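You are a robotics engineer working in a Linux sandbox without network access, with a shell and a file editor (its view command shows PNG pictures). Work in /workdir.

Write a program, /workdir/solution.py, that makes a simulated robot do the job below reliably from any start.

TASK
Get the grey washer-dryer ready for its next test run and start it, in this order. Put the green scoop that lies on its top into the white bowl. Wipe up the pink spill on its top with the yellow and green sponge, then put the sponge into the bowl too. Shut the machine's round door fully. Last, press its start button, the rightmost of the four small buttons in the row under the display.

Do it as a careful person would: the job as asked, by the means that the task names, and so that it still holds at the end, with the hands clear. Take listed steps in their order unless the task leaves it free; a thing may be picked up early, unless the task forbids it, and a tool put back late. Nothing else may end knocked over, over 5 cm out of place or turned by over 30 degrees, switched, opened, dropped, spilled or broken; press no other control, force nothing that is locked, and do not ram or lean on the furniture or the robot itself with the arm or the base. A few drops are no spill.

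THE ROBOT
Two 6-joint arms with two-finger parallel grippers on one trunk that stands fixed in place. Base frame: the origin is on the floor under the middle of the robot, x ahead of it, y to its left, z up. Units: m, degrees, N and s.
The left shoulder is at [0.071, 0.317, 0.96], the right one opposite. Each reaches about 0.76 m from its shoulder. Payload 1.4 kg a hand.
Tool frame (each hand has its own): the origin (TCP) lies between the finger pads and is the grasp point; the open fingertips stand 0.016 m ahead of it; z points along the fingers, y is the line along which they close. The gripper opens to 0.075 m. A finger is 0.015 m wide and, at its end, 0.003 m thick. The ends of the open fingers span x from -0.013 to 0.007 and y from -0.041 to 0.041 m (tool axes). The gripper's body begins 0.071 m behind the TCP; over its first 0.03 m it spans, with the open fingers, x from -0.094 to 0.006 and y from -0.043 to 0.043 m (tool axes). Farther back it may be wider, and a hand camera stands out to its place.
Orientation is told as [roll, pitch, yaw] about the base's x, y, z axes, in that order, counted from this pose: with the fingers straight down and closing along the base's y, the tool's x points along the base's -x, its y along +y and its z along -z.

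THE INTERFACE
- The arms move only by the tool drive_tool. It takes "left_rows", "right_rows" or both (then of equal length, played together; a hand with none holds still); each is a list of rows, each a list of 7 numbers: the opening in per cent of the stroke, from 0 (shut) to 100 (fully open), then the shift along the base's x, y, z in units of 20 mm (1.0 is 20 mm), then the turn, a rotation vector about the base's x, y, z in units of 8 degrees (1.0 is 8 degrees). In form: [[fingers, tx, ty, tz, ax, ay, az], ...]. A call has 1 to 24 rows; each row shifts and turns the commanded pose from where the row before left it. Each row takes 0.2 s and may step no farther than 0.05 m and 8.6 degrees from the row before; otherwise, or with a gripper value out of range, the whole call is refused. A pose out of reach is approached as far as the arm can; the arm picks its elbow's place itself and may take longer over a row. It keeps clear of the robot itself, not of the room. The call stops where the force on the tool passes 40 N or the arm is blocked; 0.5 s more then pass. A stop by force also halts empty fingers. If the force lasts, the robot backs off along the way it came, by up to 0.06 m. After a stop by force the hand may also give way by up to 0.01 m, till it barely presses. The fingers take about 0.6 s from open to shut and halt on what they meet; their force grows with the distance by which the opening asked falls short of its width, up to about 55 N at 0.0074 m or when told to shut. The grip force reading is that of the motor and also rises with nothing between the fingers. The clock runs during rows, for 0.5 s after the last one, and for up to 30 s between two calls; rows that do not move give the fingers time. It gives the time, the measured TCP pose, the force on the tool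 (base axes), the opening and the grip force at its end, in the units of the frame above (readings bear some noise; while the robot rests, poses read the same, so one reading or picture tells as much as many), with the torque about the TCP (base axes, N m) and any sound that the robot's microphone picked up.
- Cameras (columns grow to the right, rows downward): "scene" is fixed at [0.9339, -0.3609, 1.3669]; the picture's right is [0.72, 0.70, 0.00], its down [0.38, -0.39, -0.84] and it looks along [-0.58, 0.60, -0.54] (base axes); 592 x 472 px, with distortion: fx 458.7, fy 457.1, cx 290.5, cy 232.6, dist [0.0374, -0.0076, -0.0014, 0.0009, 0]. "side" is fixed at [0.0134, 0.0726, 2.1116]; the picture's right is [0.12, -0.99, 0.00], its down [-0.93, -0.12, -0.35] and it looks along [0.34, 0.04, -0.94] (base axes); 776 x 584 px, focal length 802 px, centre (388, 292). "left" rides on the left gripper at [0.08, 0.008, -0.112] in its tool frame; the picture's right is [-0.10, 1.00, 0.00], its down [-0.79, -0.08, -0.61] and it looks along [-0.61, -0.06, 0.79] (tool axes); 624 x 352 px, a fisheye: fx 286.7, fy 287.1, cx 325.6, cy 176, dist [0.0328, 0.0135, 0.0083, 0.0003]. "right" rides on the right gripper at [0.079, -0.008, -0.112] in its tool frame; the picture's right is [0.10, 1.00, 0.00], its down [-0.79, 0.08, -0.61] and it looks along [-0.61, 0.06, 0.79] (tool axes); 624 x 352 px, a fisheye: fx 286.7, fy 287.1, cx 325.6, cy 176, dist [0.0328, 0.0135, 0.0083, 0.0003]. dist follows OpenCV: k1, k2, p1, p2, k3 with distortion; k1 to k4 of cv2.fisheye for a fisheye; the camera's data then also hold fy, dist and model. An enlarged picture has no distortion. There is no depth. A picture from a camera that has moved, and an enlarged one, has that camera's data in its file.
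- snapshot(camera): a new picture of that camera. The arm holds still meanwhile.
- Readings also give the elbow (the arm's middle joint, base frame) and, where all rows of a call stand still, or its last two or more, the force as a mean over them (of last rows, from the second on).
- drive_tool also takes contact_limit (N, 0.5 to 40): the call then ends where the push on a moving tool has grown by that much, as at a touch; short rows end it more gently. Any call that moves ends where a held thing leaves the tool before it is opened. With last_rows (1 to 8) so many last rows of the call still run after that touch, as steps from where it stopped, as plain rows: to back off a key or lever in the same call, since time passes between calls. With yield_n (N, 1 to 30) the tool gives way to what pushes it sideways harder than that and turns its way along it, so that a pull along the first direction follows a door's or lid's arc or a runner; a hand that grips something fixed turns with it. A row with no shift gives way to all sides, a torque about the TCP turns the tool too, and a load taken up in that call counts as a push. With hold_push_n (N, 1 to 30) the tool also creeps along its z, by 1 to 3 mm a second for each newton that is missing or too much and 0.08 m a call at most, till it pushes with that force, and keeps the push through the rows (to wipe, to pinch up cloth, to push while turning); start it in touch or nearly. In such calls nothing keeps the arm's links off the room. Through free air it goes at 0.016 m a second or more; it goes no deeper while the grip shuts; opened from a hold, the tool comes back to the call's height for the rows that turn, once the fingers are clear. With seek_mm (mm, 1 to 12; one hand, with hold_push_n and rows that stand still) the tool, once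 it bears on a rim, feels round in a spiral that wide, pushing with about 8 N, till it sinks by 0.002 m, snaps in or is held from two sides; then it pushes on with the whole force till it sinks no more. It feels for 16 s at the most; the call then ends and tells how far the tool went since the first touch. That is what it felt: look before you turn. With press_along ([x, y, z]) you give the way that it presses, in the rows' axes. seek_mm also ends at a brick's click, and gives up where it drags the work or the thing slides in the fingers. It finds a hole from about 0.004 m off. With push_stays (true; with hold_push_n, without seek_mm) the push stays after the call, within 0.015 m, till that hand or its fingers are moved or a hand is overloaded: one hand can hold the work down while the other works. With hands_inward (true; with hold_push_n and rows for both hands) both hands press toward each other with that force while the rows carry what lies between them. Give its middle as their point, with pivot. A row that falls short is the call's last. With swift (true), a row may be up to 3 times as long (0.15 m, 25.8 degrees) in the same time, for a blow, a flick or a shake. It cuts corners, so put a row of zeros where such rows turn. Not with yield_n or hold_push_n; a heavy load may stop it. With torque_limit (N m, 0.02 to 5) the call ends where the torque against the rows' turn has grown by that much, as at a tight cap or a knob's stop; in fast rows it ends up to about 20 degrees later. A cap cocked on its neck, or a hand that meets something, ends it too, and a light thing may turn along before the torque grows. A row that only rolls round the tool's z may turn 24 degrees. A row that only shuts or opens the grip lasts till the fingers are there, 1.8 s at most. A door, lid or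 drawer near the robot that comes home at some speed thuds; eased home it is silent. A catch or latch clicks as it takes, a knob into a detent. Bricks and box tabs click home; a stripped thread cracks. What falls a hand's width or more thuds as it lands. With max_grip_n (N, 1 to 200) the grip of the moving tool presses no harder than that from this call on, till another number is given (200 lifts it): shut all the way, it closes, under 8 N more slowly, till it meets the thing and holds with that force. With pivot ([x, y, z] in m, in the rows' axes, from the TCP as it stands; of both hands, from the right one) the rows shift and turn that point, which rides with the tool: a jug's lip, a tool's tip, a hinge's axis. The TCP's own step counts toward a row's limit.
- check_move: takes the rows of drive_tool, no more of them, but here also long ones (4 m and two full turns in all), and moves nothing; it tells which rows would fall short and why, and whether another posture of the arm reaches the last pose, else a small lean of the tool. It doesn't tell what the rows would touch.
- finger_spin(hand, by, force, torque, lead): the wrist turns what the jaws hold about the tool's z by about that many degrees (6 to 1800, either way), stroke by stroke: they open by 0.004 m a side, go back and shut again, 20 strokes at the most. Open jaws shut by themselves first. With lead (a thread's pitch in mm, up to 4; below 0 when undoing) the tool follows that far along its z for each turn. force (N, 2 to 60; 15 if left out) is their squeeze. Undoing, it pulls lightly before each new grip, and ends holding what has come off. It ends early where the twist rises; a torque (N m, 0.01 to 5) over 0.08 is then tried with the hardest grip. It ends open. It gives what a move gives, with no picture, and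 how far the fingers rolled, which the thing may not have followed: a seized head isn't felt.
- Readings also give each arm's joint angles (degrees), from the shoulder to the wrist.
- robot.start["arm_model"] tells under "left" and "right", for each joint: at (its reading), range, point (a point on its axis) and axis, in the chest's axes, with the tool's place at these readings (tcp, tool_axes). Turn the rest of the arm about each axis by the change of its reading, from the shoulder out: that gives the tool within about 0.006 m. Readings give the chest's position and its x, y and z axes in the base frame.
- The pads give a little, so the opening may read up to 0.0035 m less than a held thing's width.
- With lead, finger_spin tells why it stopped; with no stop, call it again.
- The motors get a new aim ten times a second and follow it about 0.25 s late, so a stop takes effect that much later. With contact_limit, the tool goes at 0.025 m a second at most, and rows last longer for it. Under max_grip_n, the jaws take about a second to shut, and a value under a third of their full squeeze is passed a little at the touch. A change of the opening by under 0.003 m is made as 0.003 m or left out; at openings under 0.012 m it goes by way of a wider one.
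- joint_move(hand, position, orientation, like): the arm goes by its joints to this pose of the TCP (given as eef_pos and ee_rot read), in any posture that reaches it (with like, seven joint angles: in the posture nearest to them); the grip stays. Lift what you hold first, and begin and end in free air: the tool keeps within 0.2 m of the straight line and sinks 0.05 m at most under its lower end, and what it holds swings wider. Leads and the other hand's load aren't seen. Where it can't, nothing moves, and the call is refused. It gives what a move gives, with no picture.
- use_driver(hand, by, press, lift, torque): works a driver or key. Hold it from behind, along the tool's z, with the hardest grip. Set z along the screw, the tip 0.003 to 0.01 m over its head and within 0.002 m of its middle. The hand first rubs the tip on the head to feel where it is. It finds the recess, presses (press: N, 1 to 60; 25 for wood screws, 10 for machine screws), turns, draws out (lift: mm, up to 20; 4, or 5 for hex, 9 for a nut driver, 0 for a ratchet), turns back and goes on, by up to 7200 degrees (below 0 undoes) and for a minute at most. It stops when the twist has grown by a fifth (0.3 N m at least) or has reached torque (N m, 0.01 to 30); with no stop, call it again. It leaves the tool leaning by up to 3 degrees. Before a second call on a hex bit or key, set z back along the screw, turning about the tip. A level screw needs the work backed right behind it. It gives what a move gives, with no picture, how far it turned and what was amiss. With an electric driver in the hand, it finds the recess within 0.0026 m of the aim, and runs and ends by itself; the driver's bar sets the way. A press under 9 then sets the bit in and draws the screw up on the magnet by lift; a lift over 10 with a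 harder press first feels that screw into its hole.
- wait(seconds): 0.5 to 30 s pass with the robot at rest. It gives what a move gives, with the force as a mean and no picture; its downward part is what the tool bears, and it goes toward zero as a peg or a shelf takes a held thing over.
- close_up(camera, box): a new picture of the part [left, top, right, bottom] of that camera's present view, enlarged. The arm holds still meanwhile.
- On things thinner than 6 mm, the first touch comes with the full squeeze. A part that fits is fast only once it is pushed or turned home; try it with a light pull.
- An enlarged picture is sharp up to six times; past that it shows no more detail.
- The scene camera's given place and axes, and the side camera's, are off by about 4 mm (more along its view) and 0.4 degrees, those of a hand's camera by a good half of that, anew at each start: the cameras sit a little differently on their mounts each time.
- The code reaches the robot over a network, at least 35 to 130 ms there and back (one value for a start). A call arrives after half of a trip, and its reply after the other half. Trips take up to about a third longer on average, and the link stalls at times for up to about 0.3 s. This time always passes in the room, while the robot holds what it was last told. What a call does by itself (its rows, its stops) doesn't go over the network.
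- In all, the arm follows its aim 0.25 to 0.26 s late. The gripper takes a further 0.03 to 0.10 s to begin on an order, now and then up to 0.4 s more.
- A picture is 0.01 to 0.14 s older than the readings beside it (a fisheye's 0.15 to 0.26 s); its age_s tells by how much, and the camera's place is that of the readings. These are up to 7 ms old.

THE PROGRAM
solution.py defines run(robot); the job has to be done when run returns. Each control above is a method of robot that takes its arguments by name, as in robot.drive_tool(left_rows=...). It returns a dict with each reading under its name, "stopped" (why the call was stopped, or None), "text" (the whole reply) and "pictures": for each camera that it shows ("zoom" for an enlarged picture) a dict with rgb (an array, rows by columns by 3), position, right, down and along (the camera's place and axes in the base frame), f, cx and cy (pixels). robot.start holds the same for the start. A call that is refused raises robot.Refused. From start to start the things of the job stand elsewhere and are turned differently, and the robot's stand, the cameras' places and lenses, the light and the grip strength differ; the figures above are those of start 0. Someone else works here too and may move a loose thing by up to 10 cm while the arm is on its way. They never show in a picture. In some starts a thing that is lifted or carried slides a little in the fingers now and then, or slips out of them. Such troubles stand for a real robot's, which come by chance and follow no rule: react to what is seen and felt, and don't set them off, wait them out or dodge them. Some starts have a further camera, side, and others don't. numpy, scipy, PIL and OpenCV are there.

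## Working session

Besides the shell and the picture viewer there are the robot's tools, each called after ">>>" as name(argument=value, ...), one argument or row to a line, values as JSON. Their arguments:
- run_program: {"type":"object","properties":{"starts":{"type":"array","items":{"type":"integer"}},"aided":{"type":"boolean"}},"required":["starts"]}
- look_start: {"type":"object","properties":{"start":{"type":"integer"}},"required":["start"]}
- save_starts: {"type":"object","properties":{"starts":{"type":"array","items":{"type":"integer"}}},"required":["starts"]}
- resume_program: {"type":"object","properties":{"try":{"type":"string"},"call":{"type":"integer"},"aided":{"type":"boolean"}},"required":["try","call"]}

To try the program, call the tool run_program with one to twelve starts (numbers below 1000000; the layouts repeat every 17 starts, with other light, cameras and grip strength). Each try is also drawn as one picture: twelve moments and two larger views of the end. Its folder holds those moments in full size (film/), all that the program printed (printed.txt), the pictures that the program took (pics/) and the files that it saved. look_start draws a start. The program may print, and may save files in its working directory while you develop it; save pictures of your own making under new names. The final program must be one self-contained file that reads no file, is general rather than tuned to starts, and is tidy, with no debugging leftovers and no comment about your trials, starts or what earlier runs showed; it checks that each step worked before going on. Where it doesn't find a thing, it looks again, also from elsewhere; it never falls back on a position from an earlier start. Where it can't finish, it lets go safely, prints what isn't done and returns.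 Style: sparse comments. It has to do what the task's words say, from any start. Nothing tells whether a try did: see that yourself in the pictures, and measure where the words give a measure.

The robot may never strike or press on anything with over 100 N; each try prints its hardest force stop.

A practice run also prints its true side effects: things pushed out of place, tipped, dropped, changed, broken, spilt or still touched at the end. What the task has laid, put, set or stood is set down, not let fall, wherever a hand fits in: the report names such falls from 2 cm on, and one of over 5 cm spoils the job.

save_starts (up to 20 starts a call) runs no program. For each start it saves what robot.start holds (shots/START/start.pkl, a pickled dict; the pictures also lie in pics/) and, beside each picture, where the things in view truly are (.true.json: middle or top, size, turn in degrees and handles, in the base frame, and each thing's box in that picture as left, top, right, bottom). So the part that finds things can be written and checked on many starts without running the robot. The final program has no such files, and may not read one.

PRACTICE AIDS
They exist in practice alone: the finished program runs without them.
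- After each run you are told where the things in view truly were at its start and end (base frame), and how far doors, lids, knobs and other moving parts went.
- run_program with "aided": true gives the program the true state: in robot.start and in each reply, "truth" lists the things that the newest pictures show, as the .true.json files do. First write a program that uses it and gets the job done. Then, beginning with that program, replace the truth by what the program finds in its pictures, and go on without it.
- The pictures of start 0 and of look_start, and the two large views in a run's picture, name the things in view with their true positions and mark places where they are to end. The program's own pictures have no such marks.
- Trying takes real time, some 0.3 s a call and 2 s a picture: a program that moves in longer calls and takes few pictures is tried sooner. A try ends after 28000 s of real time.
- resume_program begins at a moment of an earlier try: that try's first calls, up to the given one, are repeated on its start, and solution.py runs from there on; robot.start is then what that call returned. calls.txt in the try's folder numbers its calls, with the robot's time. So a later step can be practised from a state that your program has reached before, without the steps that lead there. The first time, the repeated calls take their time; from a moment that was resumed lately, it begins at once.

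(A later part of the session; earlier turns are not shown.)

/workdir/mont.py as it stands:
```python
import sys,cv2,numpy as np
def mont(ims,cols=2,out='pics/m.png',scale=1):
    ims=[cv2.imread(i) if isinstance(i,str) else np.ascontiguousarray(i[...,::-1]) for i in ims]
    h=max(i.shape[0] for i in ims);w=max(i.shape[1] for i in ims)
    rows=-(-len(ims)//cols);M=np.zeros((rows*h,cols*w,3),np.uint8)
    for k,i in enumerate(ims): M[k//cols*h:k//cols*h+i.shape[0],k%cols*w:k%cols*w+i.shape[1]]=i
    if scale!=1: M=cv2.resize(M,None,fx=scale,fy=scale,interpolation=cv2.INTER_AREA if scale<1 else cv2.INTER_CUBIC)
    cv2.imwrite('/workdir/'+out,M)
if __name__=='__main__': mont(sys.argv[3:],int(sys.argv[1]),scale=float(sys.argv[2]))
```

>>> run_program(
  starts=[510,511,512,513,514,515,516,517,518,519,520,542],
)

```text
start 510: the program ran to its end; ended at 297 s after 188 calls; force stops 0; side effects: none; picture: runs/057_start510/film.png
truly, at the start (base frame, m): powder scoop middle [0.651, 0.439, 0.866], turned -45.0 degrees; weighing bowl middle [0.626, 0.266, 0.902], turned -45.0 degrees; sponge middle [0.393, 0.457, 0.868]; grey washer-dryer door middle [0.338, 0.157, 0.552], turned to 25.0 degrees (shut 0.0, open 135.0); grey washer-dryer start button middle [0.44, 0.178, 0.784], slid to -0.0 (shut 0.0, open 0.002); grey washer-dryer power button middle [0.28, 0.338, 0.817], slid to -0.0 (shut 0.0, open 0.002); slim washer power button middle [-0.038, 0.71, 0.801], slid to -0.0 (shut 0.0, open 0.002); slim washer prewash button middle [-0.062, 0.734, 0.799], slid to -0.0 (shut 0.0, open 0.002); slim washer rinse plus button middle [-0.062, 0.734, 0.778], slid to -0.0 (shut 0.0, open 0.002); grey washer-dryer program dial middle [0.312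, 0.292, 0.797], turned to 45.0 degrees (shut 0.0, open 315.0); slim washer no spin button middle [-0.062, 0.734, 0.758], slid to -0.0 (shut 0.0, open 0.002); grey washer-dryer delay button middle [0.367, 0.25, 0.784], slid to -0.0 (shut 0.0, open 0.002); grey washer-dryer drum light button middle [0.527, 0.091, 0.814], slid to -0.0 (shut 0.0, open 0.002); grey washer-dryer rinse plus button middle [0.392, 0.226, 0.784], slid to -0.0 (shut 0.0, open 0.002); masking tape strip middle [0.401, 0.219, 0.831], turned -45.0 degrees; grey washer-dryer spin dial middle [0.486, 0.121, 0.796], turned to 30.0 degrees (shut -90.0, open 90.0)
truly, at the end (base frame, m): powder scoop middle [0.628, 0.278, 0.865], turned -23.0 degrees; weighing bowl middle [0.627, 0.266, 0.902], turned -45.0 degrees; sponge middle [0.629, 0.251, 0.887]; grey washer-dryer door middle [0.41, 0.21, 0.552], turned to -0.0 degrees (shut 0.0, open 135.0); grey washer-dryer start button middle [0.44, 0.178, 0.784], slid to -0.0 (shut 0.0, open 0.002); grey washer-dryer power button middle [0.28, 0.338, 0.817], slid to -0.0 (shut 0.0, open 0.002); slim washer power button middle [-0.038, 0.71, 0.801], slid to -0.0 (shut 0.0, open 0.002); slim washer prewash button middle [-0.062, 0.734, 0.799], slid to -0.0 (shut 0.0, open 0.002); slim washer rinse plus button middle [-0.062, 0.734, 0.778], slid to -0.0 (shut 0.0, open 0.002); grey washer-dryer program dial middle [0.312, 0.292, 0.797], turned to 45.0 degrees (shut 0.0, open 315.0); slim washer no spin button middle [-0.062, 0.734, 0.758], slid to -0.0 (shut 0.0, open 0.002); grey washer-dryer drum light button middle [0.527, 0.091, 0.814], slid to -0.0 (shut 0.0, open 0.002); grey washer-dryer spin dial middle [0.486, 0.121, 0.796], turned to 30.0 degrees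 (shut -90.0, open 90.0); grey washer-dryer delay button middle [0.367, 0.25, 0.784], slid to -0.0 (shut 0.0, open 0.002)
truly, parts that move: grey washer-dryer door turns from 0 (shut) to 135 (open) degrees: 25 at the start, -0 to 25 on the way, -0 at the end; grey washer-dryer start button slides from 0 (shut) to 2 (open) mm: -0 at the start, -0 to -0 on the way, -0 at the end; grey washer-dryer power button slides from 0 (shut) to 2 (open) mm: -0 at the start, -0 to -0 on the way, -0 at the end; slim washer power button slides from 0 (shut) to 2 (open) mm: -0 at the start, -0 to -0 on the way, -0 at the end; slim washer prewash button slides from 0 (shut) to 2 (open) mm: -0 at the start, -0 to -0 on the way, -0 at the end; slim washer rinse plus button slides from 0 (shut) to 2 (open) mm: -0 at the start, -0 to -0 on the way, -0 at the end; grey washer-dryer program dial turns from 0 (shut) to 315 (open) degrees: 45 at the start, 45 to 45 on the way, 45 at the end; slim washer no spin button slides from 0 (shut) to 2 (open) mm: -0 at the start, -0 to -0 on the way, -0 at the end

start 511: the program ran to its end; ended at 310 s after 200 calls; force stops 0; side effects: none; picture: runs/057_start511/film.png
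truly, at the start (base frame, m): powder scoop middle [0.687, 0.474, 0.866], turned -45.0 degrees; weighing bowl middle [0.662, 0.301, 0.902], turned -45.0 degrees; sponge middle [0.429, 0.492, 0.868]; grey washer-dryer door middle [0.373, 0.192, 0.552], turned to 25.0 degrees (shut 0.0, open 135.0); grey washer-dryer start button middle [0.475, 0.213, 0.784], slid to -0.0 (shut 0.0, open 0.002); grey washer-dryer power button middle [0.315, 0.373, 0.817], slid to -0.0 (shut 0.0, open 0.002); grey washer-dryer program dial middle [0.347, 0.327, 0.797], turned to 45.0 degrees (shut 0.0, open 315.0); grey washer-dryer delay button middle [0.403, 0.285, 0.784], slid to -0.0 (shut 0.0, open 0.002); slim washer temperature dial middle [-0.113, 0.846, 0.762], turned to 30.0 degrees (shut -90.0, open 90.0); grey washer-dryer rinse plus button middle [0.427, 0.261, 0.784], slid to -0.0 (shut 0.0, open 0.002); masking tape strip middle [0.436, 0.254, 0.831], turned -45.0 degrees
truly, at the end (base frame, m): powder scoop middle [0.667, 0.289, 0.867], turned 33.0 degrees; weighing bowl middle [0.666, 0.301, 0.902], turned -45.0 degrees; sponge middle [0.667, 0.315, 0.886]; grey washer-dryer door middle [0.445, 0.246, 0.552], turned to -0.0 degrees (shut 0.0, open 135.0); grey washer-dryer start button middle [0.475, 0.213, 0.784], slid to -0.0 (shut 0.0, open 0.002); grey washer-dryer power button middle [0.315, 0.373, 0.817], slid to -0.0 (shut 0.0, open 0.002); grey washer-dryer program dial middle [0.347, 0.327, 0.797], turned to 45.0 degrees (shut 0.0, open 315.0); grey washer-dryer delay button middle [0.403, 0.285, 0.784], slid to -0.0 (shut 0.0, open 0.002)
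truly, parts that move: grey washer-dryer door turns from 0 (shut) to 135 (open) degrees: 25 at the start, -0 to 25 on the way, -0 at the end; grey washer-dryer start button slides from 0 (shut) to 2 (open) mm: -0 at the start, -0 to -0 on the way, -0 at the end; grey washer-dryer power button slides from 0 (shut) to 2 (open) mm: -0 at the start, -0 to -0 on the way, -0 at the end; grey washer-dryer program dial turns from 0 (shut) to 315 (open) degrees: 45 at the start, 45 to 45 on the way, 45 at the end; grey washer-dryer delay button slides from 0 (shut) to 2 (open) mm: -0 at the start, -0 to -0 on the way, -0 at the end; slim washer temperature dial turns from -90 (shut) to 90 (open) degrees: 30 at the start, 30 to 30 on the way, 30 at the end; grey washer-dryer rinse plus button slides from 0 (shut) to 2 (open) mm: -0 at the start, -0 to -0 on the way, -0 at the end; grey washer-dryer prewash button slides from 0 (shut) to 2 (open) mm: -0 at the start, -0 to -0 on the way, -0 at the end

start 512: the program ran to its end; ended at 292 s after 191 calls; force stops 0; side effects: none; picture: runs/057_start512/film.png
truly, at the start (base frame, m): powder scoop middle [0.651, 0.51, 0.866], turned -45.0 degrees; weighing bowl middle [0.626, 0.337, 0.902], turned -45.0 degrees; sponge middle [0.377, 0.562, 0.868]; grey washer-dryer door middle [0.338, 0.228, 0.552], turned to 25.0 degrees (shut 0.0, open 135.0); grey washer-dryer start button middle [0.44, 0.249, 0.784], slid to -0.0 (shut 0.0, open 0.002); grey washer-dryer power button middle [0.28, 0.408, 0.817], slid to -0.0 (shut 0.0, open 0.002); grey washer-dryer program dial middle [0.312, 0.363, 0.797], turned to 45.0 degrees (shut 0.0, open 315.0); grey washer-dryer delay button middle [0.367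, 0.321, 0.784], slid to -0.0 (shut 0.0, open 0.002); grey washer-dryer rinse plus button middle [0.392, 0.297, 0.784], slid to -0.0 (shut 0.0, open 0.002); masking tape strip middle [0.401, 0.289, 0.831], turned -45.0 degrees; grey washer-dryer prewash button middle [0.416, 0.273, 0.784], slid to -0.0 (shut 0.0, open 0.002); slim washer temperature dial middle [-0.149, 0.881, 0.762], turned to 30.0 degrees (shut -90.0, open 90.0)
truly, at the end (base frame, m): powder scoop middle [0.618, 0.338, 0.865], turned 34.0 degrees; weighing bowl middle [0.629, 0.338, 0.902], turned -46.0 degrees; sponge middle [0.642, 0.337, 0.888]; grey washer-dryer door middle [0.41, 0.281, 0.552], turned to -0.0 degrees (shut 0.0, open 135.0); grey washer-dryer start button middle [0.44, 0.249, 0.784], slid to -0.0 (shut 0.0, open 0.002); grey washer-dryer power button middle [0.28, 0.408, 0.817], slid to -0.0 (shut 0.0, open 0.002); grey washer-dryer program dial middle [0.312, 0.363, 0.797], turned to 45.0 degrees (shut 0.0, open 315.0); grey washer-dryer delay button middle [0.367, 0.321, 0.784], slid to -0.0 (shut 0.0, open 0.002); masking tape strip middle [0.401, 0.289, 0.831], turned -45.0 degrees
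truly, parts that move: grey washer-dryer door turns from 0 (shut) to 135 (open) degrees: 25 at the start, -0 to 25 on the way, -0 at the end; grey washer-dryer start button slides from 0 (shut) to 2 (open) mm: -0 at the start, -0 to -0 on the way, -0 at the end; grey washer-dryer power button slides from 0 (shut) to 2 (open) mm: -0 at the start, -0 to -0 on the way, -0 at the end; grey washer-dryer program dial turns from 0 (shut) to 315 (open) degrees: 45 at the start, 45 to 45 on the way, 45 at the end; grey washer-dryer delay button slides from 0 (shut) to 2 (open) mm: -0 at the start, -0 to -0 on the way, -0 at the end; grey washer-dryer rinse plus button slides from 0 (shut) to 2 (open) mm: -0 at the start, -0 to -0 on the way, -0 at the end; grey washer-dryer prewash button slides from 0 (shut) to 2 (open) mm: -0 at the start, -0 to -0 on the way, -0 at the end; slim washer temperature dial turns from -90 (shut) to 90 (open) degrees: 30 at the start, 30 to 30 on the way, 30 at the end

start 513: the program ran to its end; ended at 307 s after 201 calls; force stops 0; side effects: none; picture: runs/057_start513/film.png
truly, at the start (base frame, m): powder scoop middle [0.581, 0.51, 0.866], turned -45.0 degrees; weighing bowl middle [0.556, 0.337, 0.902], turned -45.0 degrees; sponge middle [0.322, 0.528, 0.868]; grey washer-dryer door middle [0.267, 0.228, 0.552], turned to 25.0 degrees (shut 0.0, open 135.0); grey washer-dryer start button middle [0.369, 0.249, 0.784], slid to -0.0 (shut 0.0, open 0.002); grey washer-dryer power button middle [0.209, 0.408, 0.817], slid to -0.0 (shut 0.0, open 0.002); grey washer-dryer program dial middle [0.241, 0.363, 0.797], turned to 45.0 degrees (shut 0.0, open 315.0); grey washer-dryer delay button middle [0.297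, 0.321, 0.784], slid to -0.0 (shut 0.0, open 0.002); masking tape strip middle [0.33, 0.289, 0.831], turned -45.0 degrees; grey washer-dryer rinse plus button middle [0.321, 0.297, 0.784], slid to -0.0 (shut 0.0, open 0.002); grey washer-dryer prewash button middle [0.345, 0.273, 0.784], slid to -0.0 (shut 0.0, open 0.002)
truly, at the end (base frame, m): powder scoop middle [0.549, 0.336, 0.864], turned -3.0 degrees; weighing bowl middle [0.556, 0.337, 0.902], turned -45.0 degrees; sponge middle [0.567, 0.342, 0.889]; grey washer-dryer door middle [0.339, 0.281, 0.552], turned to -0.0 degrees (shut 0.0, open 135.0); grey washer-dryer start button middle [0.369, 0.249, 0.784], slid to -0.0 (shut 0.0, open 0.002); grey washer-dryer power button middle [0.209, 0.408, 0.817], slid to -0.0 (shut 0.0, open 0.002); grey washer-dryer program dial middle [0.241, 0.363, 0.797], turned to 45.0 degrees (shut 0.0, open 315.0); grey washer-dryer delay button middle [0.297, 0.321, 0.784], slid to -0.0 (shut 0.0, open 0.002); masking tape strip middle [0.33, 0.289, 0.831], turned -45.0 degrees; grey washer-dryer rinse plus button middle [0.321, 0.297, 0.784], slid to -0.0 (shut 0.0, open 0.002); grey washer-dryer prewash button middle [0.345, 0.273, 0.784], slid to -0.0 (shut 0.0, open 0.002)
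truly, parts that move: grey washer-dryer door turns from 0 (shut) to 135 (open) degrees: 25 at the start, -0 to 25 on the way, -0 at the end; grey washer-dryer start button slides from 0 (shut) to 2 (open) mm: -0 at the start, -0 to -0 on the way, -0 at the end; grey washer-dryer power button slides from 0 (shut) to 2 (open) mm: -0 at the start, -0 to -0 on the way, -0 at the end; grey washer-dryer program dial turns from 0 (shut) to 315 (open) degrees: 45 at the start, 45 to 45 on the way, 45 at the end; grey washer-dryer delay button slides from 0 (shut) to 2 (open) mm: -0 at the start, -0 to -0 on the way, -0 at the end; grey washer-dryer rinse plus button slides from 0 (shut) to 2 (open) mm: -0 at the start, -0 to -0 on the way, -0 at the end; grey washer-dryer prewash button slides from 0 (shut) to 2 (open) mm: -0 at the start, -0 to -0 on the way, -0 at the end; grey washer-dryer spin dial turns from -90 (shut) to 90 (open) degrees: 30 at the start, 30 to 30 on the way, 30 at the end

start 514: the simulator could not run this start; take another

start 515: the program ran to its end; ended at 323 s after 210 calls; force stops 0; side effects: none; picture: runs/057_start515/film.png
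truly, at the start (base frame, m): powder scoop middle [0.581, 0.51, 0.866], turned -45.0 degrees; weighing bowl middle [0.556, 0.337, 0.902], turned -45.0 degrees; sponge middle [0.322, 0.528, 0.868]; grey washer-dryer door middle [0.267, 0.228, 0.552], turned to 25.0 degrees (shut 0.0, open 135.0); grey washer-dryer start button middle [0.369, 0.249, 0.784], slid to -0.0 (shut 0.0, open 0.002); grey washer-dryer power button middle [0.209, 0.408, 0.817], slid to -0.0 (shut 0.0, open 0.002); grey washer-dryer program dial middle [0.241, 0.363, 0.797], turned to 45.0 degrees (shut 0.0, open 315.0); grey washer-dryer delay button middle [0.297, 0.321, 0.784], slid to -0.0 (shut 0.0, open 0.002); slim washer power button middle [-0.108, 0.781, 0.801], slid to -0.0 (shut 0.0, open 0.002); grey washer-dryer rinse plus button middle [0.321, 0.297, 0.784], slid to -0.0 (shut 0.0, open 0.002); masking tape strip middle [0.33, 0.289, 0.831], turned -45.0 degrees; slim washer prewash button middle [-0.132, 0.805, 0.799], slid to -0.0 (shut 0.0, open 0.002); slim washer rinse plus button middle [-0.132, 0.805, 0.778], slid to -0.0 (shut 0.0, open 0.002); slim washer no spin button middle [-0.132, 0.805, 0.758], slid to -0.0 (shut 0.0, open 0.002); slim washer start button middle [-0.132, 0.805, 0.738], slid to -0.0 (shut 0.0, open 0.002); grey washer-dryer prewash button middle [0.345, 0.273, 0.784], slid to -0.0 (shut 0.0, open 0.002)
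truly, at the end (base frame, m): powder scoop middle [0.546, 0.33, 0.865], turned -16.0 degrees; weighing bowl middle [0.556, 0.337, 0.902], turned -45.0 degrees; sponge middle [0.569, 0.339, 0.888]; grey washer-dryer door middle [0.339, 0.281, 0.552], turned to -0.0 degrees (shut 0.0, open 135.0); grey washer-dryer start button middle [0.369, 0.249, 0.784], slid to -0.0 (shut 0.0, open 0.002); grey washer-dryer power button middle [0.209, 0.408, 0.817], slid to -0.0 (shut 0.0, open 0.002); grey washer-dryer program dial middle [0.241, 0.363, 0.797], turned to 45.0 degrees (shut 0.0, open 315.0); grey washer-dryer delay button middle [0.297, 0.321, 0.784], slid to -0.0 (shut 0.0, open 0.002); slim washer power button middle [-0.108, 0.781, 0.801], slid to -0.0 (shut 0.0, open 0.002); masking tape strip middle [0.33, 0.289, 0.831], turned -45.0 degrees; grey washer-dryer rinse plus button middle [0.321, 0.297, 0.784], slid to -0.0 (shut 0.0, open 0.002); slim washer prewash button middle [-0.132, 0.805, 0.799], slid to -0.0 (shut 0.0, open 0.002); slim washer rinse plus button middle [-0.132, 0.805, 0.778], slid to -0.0 (shut 0.0, open 0.002); grey washer-dryer prewash button middle [0.345, 0.273, 0.784], slid to -0.0 (shut 0.0, open 0.002); slim washer no spin button middle [-0.132, 0.805, 0.758], slid to -0.0 (shut 0.0, open 0.002)
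truly, parts that move: grey washer-dryer door turns from 0 (shut) to 135 (open) degrees: 25 at the start, -0 to 25 on the way, -0 at the end; grey washer-dryer start button slides from 0 (shut) to 2 (open) mm: -0 at the start, -0 to -0 on the way, -0 at the end; grey washer-dryer power button slides from 0 (shut) to 2 (open) mm: -0 at the start, -0 to -0 on the way, -0 at the end; grey washer-dryer program dial turns from 0 (shut) to 315 (open) degrees: 45 at the start, 45 to 45 on the way, 45 at the end; grey washer-dryer delay button slides from 0 (shut) to 2 (open) mm: -0 at the start, -0 to -0 on the way, -0 at the end; slim washer power button slides from 0 (shut) to 2 (open) mm: -0 at the start, -0 to -0 on the way, -0 at the end; grey washer-dryer rinse plus button slides from 0 (shut) to 2 (open) mm: -0 at the start, -0 to -0 on the way, -0 at the end; slim washer prewash button slides from 0 (shut) to 2 (open) mm: -0 at the start, -0 to -0 on the way, -0 at the end
Trying again: the scoop is not where it was

start 516: the program ran to its end; ended at 334 s after 198 calls; force stops 0; side effects: none; picture: runs/057_start516/film.png
truly, at the start (base frame, m): powder scoop middle [0.581, 0.51, 0.866], turned -45.0 degrees; weighing bowl middle [0.556, 0.337, 0.902], turned -45.0 degrees; sponge middle [0.322, 0.528, 0.868]; grey washer-dryer door middle [0.267, 0.228, 0.552], turned to 25.0 degrees (shut 0.0, open 135.0); grey washer-dryer start button middle [0.369, 0.249, 0.784], slid to -0.0 (shut 0.0, open 0.002); grey washer-dryer power button middle [0.209, 0.408, 0.817], slid to -0.0 (shut 0.0, open 0.002); grey washer-dryer program dial middle [0.241, 0.363, 0.797], turned to 45.0 degrees (shut 0.0, open 315.0); grey washer-dryer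 delay button middle [0.297, 0.321, 0.784], slid to -0.0 (shut 0.0, open 0.002); grey washer-dryer rinse plus button middle [0.321, 0.297, 0.784], slid to -0.0 (shut 0.0, open 0.002); masking tape strip middle [0.33, 0.289, 0.831], turned -45.0 degrees; grey washer-dryer prewash button middle [0.345, 0.273, 0.784], slid to -0.0 (shut 0.0, open 0.002)
truly, at the end (base frame, m): powder scoop middle [0.549, 0.345, 0.864], turned -3.0 degrees; weighing bowl middle [0.556, 0.337, 0.902], turned -45.0 degrees; sponge middle [0.557, 0.34, 0.893]; grey washer-dryer door middle [0.339, 0.281, 0.552], turned to -0.0 degrees (shut 0.0, open 135.0); grey washer-dryer start button middle [0.369, 0.249, 0.784], slid to -0.0 (shut 0.0, open 0.002); grey washer-dryer power button middle [0.209, 0.408, 0.817], slid to -0.0 (shut 0.0, open 0.002); grey washer-dryer program dial middle [0.241, 0.363, 0.797], turned to 45.0 degrees (shut 0.0, open 315.0); grey washer-dryer delay button middle [0.297, 0.321, 0.784], slid to -0.0 (shut 0.0, open 0.002); masking tape strip middle [0.33, 0.289, 0.831], turned -45.0 degrees; grey washer-dryer rinse plus button middle [0.321, 0.297, 0.784], slid to -0.0 (shut 0.0, open 0.002); grey washer-dryer prewash button middle [0.345, 0.273, 0.784], slid to -0.0 (shut 0.0, open 0.002)
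truly, parts that move: grey washer-dryer door turns from 0 (shut) to 135 (open) degrees: 25 at the start, -0 to 25 on the way, -0 at the end; grey washer-dryer start button slides from 0 (shut) to 2 (open) mm: -0 at the start, -0 to -0 on the way, -0 at the end; grey washer-dryer power button slides from 0 (shut) to 2 (open) mm: -0 at the start, -0 to -0 on the way, -0 at the end; grey washer-dryer program dial turns from 0 (shut) to 315 (open) degrees: 45 at the start, 45 to 45 on the way, 45 at the end; grey washer-dryer delay button slides from 0 (shut) to 2 (open) mm: -0 at the start, -0 to -0 on the way, -0 at the end; grey washer-dryer rinse plus button slides from 0 (shut) to 2 (open) mm: -0 at the start, -0 to -0 on the way, -0 at the end; grey washer-dryer prewash button slides from 0 (shut) to 2 (open) mm: -0 at the start, -0 to -0 on the way, -0 at the end; slim washer power button slides from 0 (shut) to 2 (open) mm: -0 at the start, -0 to -0 on the way, -0 at the end

start 517: the program ran to its end; ended at 308 s after 197 calls; force stops 0; side effects: none; picture: runs/057_start517/film.png
truly, at the start (base frame, m): powder scoop middle [0.581, 0.51, 0.866], turned -45.0 degrees; weighing bowl middle [0.556, 0.337, 0.902], turned -45.0 degrees; sponge middle [0.322, 0.528, 0.868]; grey washer-dryer door middle [0.267, 0.228, 0.552], turned to 25.0 degrees (shut 0.0, open 135.0); grey washer-dryer start button middle [0.369, 0.249, 0.784], slid to -0.0 (shut 0.0, open 0.002); grey washer-dryer power button middle [0.209, 0.408, 0.817], slid to -0.0 (shut 0.0, open 0.002); grey washer-dryer program dial middle [0.241, 0.363, 0.797], turned to 45.0 degrees (shut 0.0, open 315.0); grey washer-dryer delay button middle [0.297, 0.321, 0.784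], slid to -0.0 (shut 0.0, open 0.002); grey washer-dryer rinse plus button middle [0.321, 0.297, 0.784], slid to -0.0 (shut 0.0, open 0.002); masking tape strip middle [0.33, 0.289, 0.831], turned -45.0 degrees; grey washer-dryer prewash button middle [0.345, 0.273, 0.784], slid to -0.0 (shut 0.0, open 0.002)
truly, at the end (base frame, m): powder scoop middle [0.552, 0.343, 0.864], turned 9.0 degrees; weighing bowl middle [0.556, 0.337, 0.902], turned -45.0 degrees; sponge middle [0.57, 0.339, 0.89]; grey washer-dryer door middle [0.339, 0.281, 0.552], turned to -0.0 degrees (shut 0.0, open 135.0); grey washer-dryer start button middle [0.369, 0.249, 0.784], slid to -0.0 (shut 0.0, open 0.002); grey washer-dryer power button middle [0.209, 0.408, 0.817], slid to -0.0 (shut 0.0, open 0.002); grey washer-dryer program dial middle [0.241, 0.363, 0.797], turned to 45.0 degrees (shut 0.0, open 315.0); grey washer-dryer delay button middle [0.297, 0.321, 0.784], slid to -0.0 (shut 0.0, open 0.002); masking tape strip middle [0.33, 0.289, 0.831], turned -45.0 degrees; grey washer-dryer rinse plus button middle [0.321, 0.297, 0.784], slid to -0.0 (shut 0.0, open 0.002); grey washer-dryer prewash button middle [0.345, 0.273, 0.784], slid to -0.0 (shut 0.0, open 0.002)
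truly, parts that move: grey washer-dryer door turns from 0 (shut) to 135 (open) degrees: 25 at the start, -0 to 25 on the way, -0 at the end; grey washer-dryer start button slides from 0 (shut) to 2 (open) mm: -0 at the start, -0 to -0 on the way, -0 at the end; grey washer-dryer power button slides from 0 (shut) to 2 (open) mm: -0 at the start, -0 to -0 on the way, -0 at the end; grey washer-dryer program dial turns from 0 (shut) to 315 (open) degrees: 45 at the start, 45 to 45 on the way, 45 at the end; grey washer-dryer delay button slides from 0 (shut) to 2 (open) mm: -0 at the start, -0 to -0 on the way, -0 at the end; grey washer-dryer rinse plus button slides from 0 (shut) to 2 (open) mm: -0 at the start, -0 to -0 on the way, -0 at the end; grey washer-dryer prewash button slides from 0 (shut) to 2 (open) mm: -0 at the start, -0 to -0 on the way, -0 at the end; slim washer power button slides from 0 (shut) to 2 (open) mm: -0 at the start, -0 to -0 on the way, -0 at the end

start 518: the program ran to its end; ended at 325 s after 202 calls; force stops 0; side effects: none; picture: runs/057_start518/film.png
truly, at the start (base frame, m): powder scoop middle [0.581, 0.51, 0.866], turned -45.0 degrees; weighing bowl middle [0.556, 0.337, 0.902], turned -45.0 degrees; sponge middle [0.322, 0.528, 0.868]; grey washer-dryer door middle [0.267, 0.228, 0.552], turned to 25.0 degrees (shut 0.0, open 135.0); grey washer-dryer start button middle [0.369, 0.249, 0.784], slid to -0.0 (shut 0.0, open 0.002); grey washer-dryer power button middle [0.209, 0.408, 0.817], slid to -0.0 (shut 0.0, open 0.002); grey washer-dryer program dial middle [0.241, 0.363, 0.797], turned to 45.0 degrees (shut 0.0, open 315.0); grey washer-dryer delay button middle [0.297, 0.321, 0.784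], slid to -0.0 (shut 0.0, open 0.002); grey washer-dryer rinse plus button middle [0.321, 0.297, 0.784], slid to -0.0 (shut 0.0, open 0.002); masking tape strip middle [0.33, 0.289, 0.831], turned -45.0 degrees; grey washer-dryer prewash button middle [0.345, 0.273, 0.784], slid to -0.0 (shut 0.0, open 0.002)
truly, at the end (base frame, m): powder scoop middle [0.547, 0.338, 0.864], turned 23.0 degrees; weighing bowl middle [0.556, 0.337, 0.902], turned -45.0 degrees; sponge middle [0.566, 0.343, 0.889]; grey washer-dryer door middle [0.339, 0.281, 0.552], turned to -0.0 degrees (shut 0.0, open 135.0); grey washer-dryer start button middle [0.369, 0.249, 0.784], slid to -0.0 (shut 0.0, open 0.002); grey washer-dryer power button middle [0.209, 0.408, 0.817], slid to -0.0 (shut 0.0, open 0.002); grey washer-dryer program dial middle [0.241, 0.363, 0.797], turned to 45.0 degrees (shut 0.0, open 315.0); grey washer-dryer delay button middle [0.297, 0.321, 0.784], slid to -0.0 (shut 0.0, open 0.002); masking tape strip middle [0.33, 0.289, 0.831], turned -45.0 degrees; grey washer-dryer rinse plus button middle [0.321, 0.297, 0.784], slid to -0.0 (shut 0.0, open 0.002); grey washer-dryer prewash button middle [0.345, 0.273, 0.784], slid to -0.0 (shut 0.0, open 0.002)
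truly, parts that move: grey washer-dryer door turns from 0 (shut) to 135 (open) degrees: 25 at the start, -0 to 25 on the way, -0 at the end; grey washer-dryer start button slides from 0 (shut) to 2 (open) mm: -0 at the start, -0 to -0 on the way, -0 at the end; grey washer-dryer power button slides from 0 (shut) to 2 (open) mm: -0 at the start, -0 to -0 on the way, -0 at the end; grey washer-dryer program dial turns from 0 (shut) to 315 (open) degrees: 45 at the start, 45 to 45 on the way, 45 at the end; grey washer-dryer delay button slides from 0 (shut) to 2 (open) mm: -0 at the start, -0 to -0 on the way, -0 at the end; grey washer-dryer rinse plus button slides from 0 (shut) to 2 (open) mm: -0 at the start, -0 to -0 on the way, -0 at the end; grey washer-dryer prewash button slides from 0 (shut) to 2 (open) mm: -0 at the start, -0 to -0 on the way, -0 at the end; grey washer-dryer spin dial turns from -90 (shut) to 90 (open) degrees: 30 at the start, 30 to 30 on the way, 30 at the end

start 519: the program ran to its end; ended at 286 s after 196 calls; force stops 0; side effects: none; picture: runs/057_start519/film.png
truly, at the start (base frame, m): powder scoop middle [0.651, 0.51, 0.866], turned -45.0 degrees; weighing bowl middle [0.626, 0.337, 0.902], turned -45.0 degrees; sponge middle [0.393, 0.528, 0.868]; grey washer-dryer door middle [0.338, 0.228, 0.552], turned to 25.0 degrees (shut 0.0, open 135.0); grey washer-dryer start button middle [0.44, 0.249, 0.784], slid to -0.0 (shut 0.0, open 0.002); grey washer-dryer power button middle [0.28, 0.408, 0.817], slid to -0.0 (shut 0.0, open 0.002); grey washer-dryer program dial middle [0.312, 0.363, 0.797], turned to 45.0 degrees (shut 0.0, open 315.0); grey washer-dryer delay button middle [0.367,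 0.321, 0.784], slid to -0.0 (shut 0.0, open 0.002); grey washer-dryer rinse plus button middle [0.392, 0.297, 0.784], slid to -0.0 (shut 0.0, open 0.002); masking tape strip middle [0.401, 0.289, 0.831], turned -45.0 degrees; slim washer temperature dial middle [-0.149, 0.881, 0.762], turned to 30.0 degrees (shut -90.0, open 90.0); grey washer-dryer prewash button middle [0.416, 0.273, 0.784], slid to -0.0 (shut 0.0, open 0.002)
truly, at the end (base frame, m): powder scoop middle [0.624, 0.322, 0.865], turned 18.0 degrees; weighing bowl middle [0.626, 0.337, 0.902], turned -45.0 degrees; sponge middle [0.63, 0.349, 0.887]; grey washer-dryer door middle [0.41, 0.281, 0.552], turned to -0.0 degrees (shut 0.0, open 135.0); grey washer-dryer start button middle [0.44, 0.249, 0.784], slid to -0.0 (shut 0.0, open 0.002); grey washer-dryer power button middle [0.28, 0.408, 0.817], slid to -0.0 (shut 0.0, open 0.002); grey washer-dryer program dial middle [0.312, 0.363, 0.797], turned to 45.0 degrees (shut 0.0, open 315.0); grey washer-dryer delay button middle [0.367, 0.321, 0.784], slid to -0.0 (shut 0.0, open 0.002); masking tape strip middle [0.401, 0.289, 0.831], turned -45.0 degrees; grey washer-dryer rinse plus button middle [0.392, 0.297, 0.784], slid to -0.0 (shut 0.0, open 0.002)
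truly, parts that move: grey washer-dryer door turns from 0 (shut) to 135 (open) degrees: 25 at the start, -0 to 25 on the way, -0 at the end; grey washer-dryer start button slides from 0 (shut) to 2 (open) mm: -0 at the start, -0 to -0 on the way, -0 at the end; grey washer-dryer power button slides from 0 (shut) to 2 (open) mm: -0 at the start, -0 to -0 on the way, -0 at the end; grey washer-dryer program dial turns from 0 (shut) to 315 (open) degrees: 45 at the start, 45 to 45 on the way, 45 at the end; grey washer-dryer delay button slides from 0 (shut) to 2 (open) mm: -0 at the start, -0 to -0 on the way, -0 at the end; grey washer-dryer rinse plus button slides from 0 (shut) to 2 (open) mm: -0 at the start, -0 to -0 on the way, -0 at the end; slim washer temperature dial turns from -90 (shut) to 90 (open) degrees: 30 at the start, 30 to 30 on the way, 30 at the end; grey washer-dryer prewash button slides from 0 (shut) to 2 (open) mm: -0 at the start, -0 to -0 on the way, -0 at the end

start 520: the program ran to its end; ended at 292 s after 199 calls; force stops 0; side effects: none; picture: runs/057_start520/film.png
truly, at the start (base frame, m): powder scoop middle [0.687, 0.474, 0.866], turned -45.0 degrees; weighing bowl middle [0.662, 0.301, 0.902], turned -45.0 degrees; sponge middle [0.429, 0.492, 0.868]; grey washer-dryer door middle [0.373, 0.192, 0.552], turned to 25.0 degrees (shut 0.0, open 135.0); grey washer-dryer start button middle [0.475, 0.213, 0.784], slid to -0.0 (shut 0.0, open 0.002); grey washer-dryer power button middle [0.315, 0.373, 0.817], slid to -0.0 (shut 0.0, open 0.002); grey washer-dryer program dial middle [0.347, 0.327, 0.797], turned to 45.0 degrees (shut 0.0, open 315.0); grey washer-dryer delay button middle [0.403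, 0.285, 0.784], slid to -0.0 (shut 0.0, open 0.002); grey washer-dryer rinse plus button middle [0.427, 0.261, 0.784], slid to -0.0 (shut 0.0, open 0.002); masking tape strip middle [0.436, 0.254, 0.831], turned -45.0 degrees; slim washer temperature dial middle [-0.113, 0.846, 0.762], turned to 30.0 degrees (shut -90.0, open 90.0); grey washer-dryer prewash button middle [0.451, 0.237, 0.784], slid to -0.0 (shut 0.0, open 0.002)
truly, at the end (base frame, m): powder scoop middle [0.653, 0.306, 0.864], turned -16.0 degrees; weighing bowl middle [0.662, 0.301, 0.902], turned -45.0 degrees; sponge middle [0.676, 0.303, 0.888]; grey washer-dryer door middle [0.445, 0.246, 0.552], turned to -0.0 degrees (shut 0.0, open 135.0); grey washer-dryer start button middle [0.475, 0.213, 0.784], slid to -0.0 (shut 0.0, open 0.002); grey washer-dryer power button middle [0.315, 0.373, 0.817], slid to -0.0 (shut 0.0, open 0.002); grey washer-dryer program dial middle [0.347, 0.327, 0.797], turned to 45.0 degrees (shut 0.0, open 315.0); grey washer-dryer delay button middle [0.403, 0.285, 0.784], slid to -0.0 (shut 0.0, open 0.002)
truly, parts that move: grey washer-dryer door turns from 0 (shut) to 135 (open) degrees: 25 at the start, -0 to 25 on the way, -0 at the end; grey washer-dryer start button slides from 0 (shut) to 2 (open) mm: -0 at the start, -0 to -0 on the way, -0 at the end; grey washer-dryer power button slides from 0 (shut) to 2 (open) mm: -0 at the start, -0 to -0 on the way, -0 at the end; grey washer-dryer program dial turns from 0 (shut) to 315 (open) degrees: 45 at the start, 45 to 45 on the way, 45 at the end; grey washer-dryer delay button slides from 0 (shut) to 2 (open) mm: -0 at the start, -0 to -0 on the way, -0 at the end; grey washer-dryer rinse plus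 button slides from 0 (shut) to 2 (open) mm: -0 at the start, -0 to -0 on the way, -0 at the end; slim washer temperature dial turns from -90 (shut) to 90 (open) degrees: 30 at the start, 30 to 30 on the way, 30 at the end; grey washer-dryer prewash button slides from 0 (shut) to 2 (open) mm: -0 at the start, -0 to -0 on the way, -0 at the end

start 542: the program ran to its end; ended at 290 s after 193 calls; force stops 0; side effects: none; picture: runs/057_start542/film.png
truly, at the start (base frame, m): powder scoop middle [0.651, 0.51, 0.866], turned -45.0 degrees; weighing bowl middle [0.626, 0.337, 0.902], turned -45.0 degrees; sponge middle [0.393, 0.528, 0.868]; grey washer-dryer door middle [0.338, 0.228, 0.552], turned to 25.0 degrees (shut 0.0, open 135.0); grey washer-dryer start button middle [0.44, 0.249, 0.784], slid to -0.0 (shut 0.0, open 0.002); grey washer-dryer power button middle [0.28, 0.408, 0.817], slid to -0.0 (shut 0.0, open 0.002); grey washer-dryer program dial middle [0.312, 0.363, 0.797], turned to 45.0 degrees (shut 0.0, open 315.0); grey washer-dryer delay button middle [0.367, 0.321, 0.784], slid to -0.0 (shut 0.0, open 0.002); grey washer-dryer rinse plus button middle [0.392, 0.297, 0.784], slid to -0.0 (shut 0.0, open 0.002); masking tape strip middle [0.401, 0.289, 0.831], turned -45.0 degrees; grey washer-dryer prewash button middle [0.416, 0.273, 0.784], slid to -0.0 (shut 0.0, open 0.002)
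truly, at the end (base frame, m): powder scoop middle [0.619, 0.341, 0.864], turned -19.0 degrees; weighing bowl middle [0.626, 0.337, 0.902], turned -45.0 degrees; sponge middle [0.639, 0.335, 0.888]; grey washer-dryer door middle [0.41, 0.281, 0.552], turned to -0.0 degrees (shut 0.0, open 135.0); grey washer-dryer start button middle [0.44, 0.249, 0.784], slid to -0.0 (shut 0.0, open 0.002); grey washer-dryer power button middle [0.28, 0.408, 0.817], slid to -0.0 (shut 0.0, open 0.002); grey washer-dryer program dial middle [0.312, 0.363, 0.797], turned to 45.0 degrees (shut 0.0, open 315.0); grey washer-dryer delay button middle [0.367, 0.321, 0.784], slid to -0.0 (shut 0.0, open 0.002); masking tape strip middle [0.401, 0.289, 0.831], turned -45.0 degrees; grey washer-dryer rinse plus button middle [0.392, 0.297, 0.784], slid to -0.0 (shut 0.0, open 0.002)
truly, parts that move: grey washer-dryer door turns from 0 (shut) to 135 (open) degrees: 25 at the start, -0 to 25 on the way, -0 at the end; grey washer-dryer start button slides from 0 (shut) to 2 (open) mm: -0 at the start, -0 to -0 on the way, -0 at the end; grey washer-dryer power button slides from 0 (shut) to 2 (open) mm: -0 at the start, -0 to -0 on the way, -0 at the end; grey washer-dryer program dial turns from 0 (shut) to 315 (open) degrees: 45 at the start, 45 to 45 on the way, 45 at the end; grey washer-dryer delay button slides from 0 (shut) to 2 (open) mm: -0 at the start, -0 to -0 on the way, -0 at the end; grey washer-dryer rinse plus button slides from 0 (shut) to 2 (open) mm: -0 at the start, -0 to -0 on the way, -0 at the end; grey washer-dryer prewash button slides from 0 (shut) to 2 (open) mm: -0 at the start, -0 to -0 on the way, -0 at the end; grey washer-dryer spin dial turns from -90 (shut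) to 90 (open) degrees: 30 at the start, 30 to 30 on the way, 30 at the end
```

```bash
cd /workdir && cat dev/mont.py; python3 dev/mont.py 057; cmp solution.py runs/057_start510/solution.py && echo same; cat runs/057_*/printed.txt; ls runs/057_start515/pics | grep png | head -30 | tr '\n' ' '; python3 - <<'E'
import cv2,numpy as np,glob,json
ims=[]
for d in sorted(glob.glob('runs/057_start*')):
    f=sorted(glob.glob(d+'/film/*.png'))
    if not f: continue
    im=cv2.resize(cv2.imread(f[-1]),(470,375)); cv2.putText(im,d[-3:],(5,25),0,0.9,(0,0,255),2); ims.append(im)
f=sorted(glob.glob('runs/057_start510/film/*.png'))[0]; im=cv2.resize(cv2.imread(f),(470,375)); cv2.putText(im,'510 before',(5,25),0,0.9,(0,0,255),2); ims.append(im)
cv2.imwrite('dev/mont_057_end.png',np.vstack([np.hstack(ims[i:i+4]) for i in range(0,12,4)]))
E
```

```text
import sys, glob, os
from PIL import Image, ImageDraw
run=sys.argv[1]
ds=sorted(glob.glob(f'/workdir/runs/{run}_start*'))
W,H=468,264
M=Image.new('RGB',(W*4,H*3))
for i,d in enumerate(ds):
    f=sorted(glob.glob(d+'/pics/*_right.png'))[-1]
    im=Image.open(f).convert('RGB').resize((W,H),Image.LANCZOS)
    ImageDraw.Draw(im).text((4,4),os.path.basename(d)+' '+os.path.basename(f),fill=(255,0,0))
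    M.paste(im,((i%4)*W,(i//4)*H))
M.save(f'/workdir/dev/mont_{run}_panel.png')
same
Trying again: the scoop is not where it was
000_left.png 000_right.png 000_scene.png 000_side.png 001_left.png 002_zoom.png 003_zoom.png 007_left.png 008_zoom.png 009_zoom.png 012_left.png 013_zoom.png 014_zoom.png 015_left.png 017_left.png 018_zoom.png 019_zoom.png 020_left.png 021_zoom.png 022_zoom.png 025_left.png 026_zoom.png 027_zoom.png 031_left.png 032_zoom.png 033_zoom.png 034_left.png 037_left.png 042_left.png 049_left.png 
```

View /workdir/dev/mont_057_panel.png

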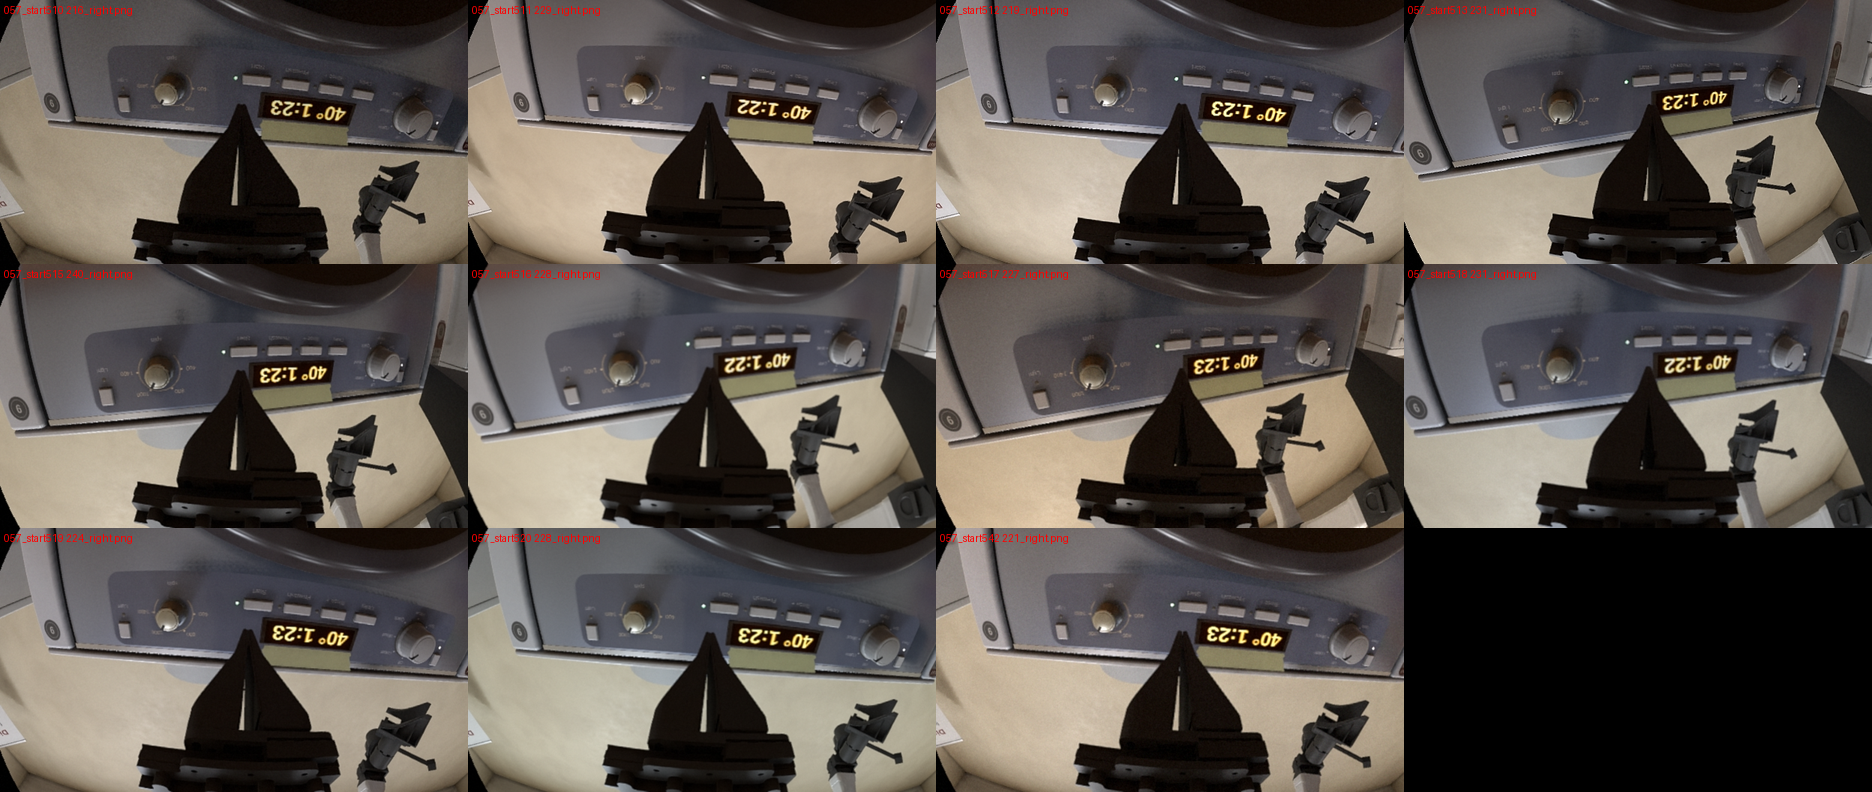

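View /workdir/dev/mont_057_end.png

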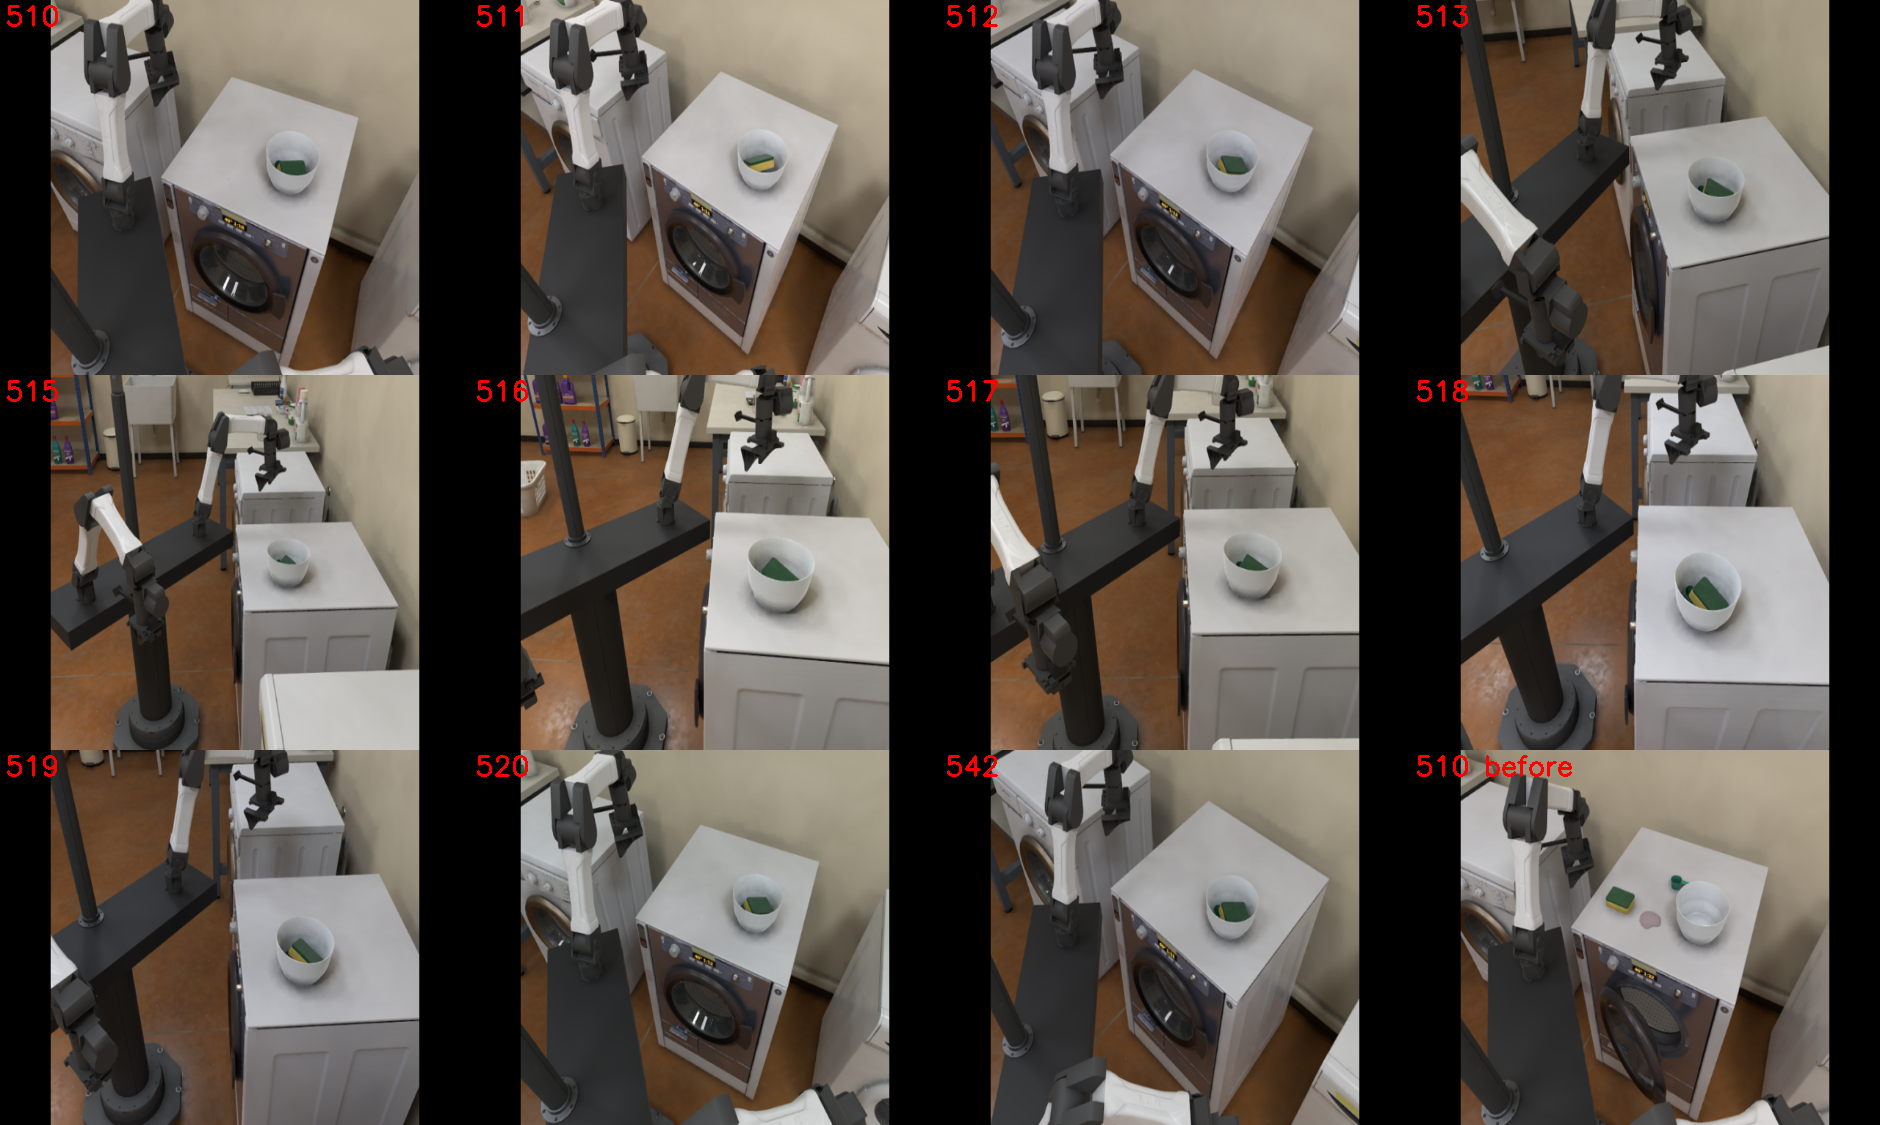

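```bash
cd /workdir && python3 - <<'E'
import cv2,numpy as np,glob
ims=[]
def add(f,t):
    im=cv2.resize(cv2.imread(f),(468,264)); cv2.putText(im,t,(5,22),0,0.7,(0,0,255),2); ims.append(im)
for d in sorted(glob.glob('runs/057_start*')):
    calls=[l.split()[-1] for l in open(d+'/calls.txt')]
    s=''.join({'snapshot':'s','close_up':'c','drive_tool':'d','wait':'w'}[c] for c in calls)
    import re
    runs=[m for m in re.finditer('d{7,}sd+sc',s)]
    m=runs[0]; k=s[:m.end()-1].count('s')
    snaps=[f for f in sorted(glob.glob(d+'/pics/*.png')) if not f.split('/')[-1].startswith('000') and 'zoom' not in f]
    add(snaps[k-1],d[-3:]+' '+snaps[k-1].split('/')[-1])
for n in ['002_zoom','013_zoom','018_zoom','012_left','015_left']: add(f'runs/057_start515/pics/{n}.png','515 '+n)
cv2.imwrite('dev/mont_057_wipe.png',np.vstack([np.hstack(ims[i:i+4]) for i in range(0,16,4)]))
E
grep -n -E "DBG|open\(|pickle|truth" solution.py; grep -n "print(" solution.py; grep -n "#" solution.py
```

```text
1504:            print(f"Trying again: {setback}")
1525:        print(f"Not done: {', '.join(to_do)} ({reason}).")
1530:        print(f"The hand is not clear ({reason}).")
340:    UNSEEN = (9.0, 0.0)  # in nobody's way
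403:# The fingers close on point along axis; they may be turned by leeway (degrees) and raised by play.
600:        # The reading's error: an offset in each joint, and a twist in the base frame.
742:    LEAN = 32  # leaning more, the hand's camera meets the rim when the fingers are in the bowl
750:        # The soft arm sags, and a load may slide or swing down in the fingers.
```

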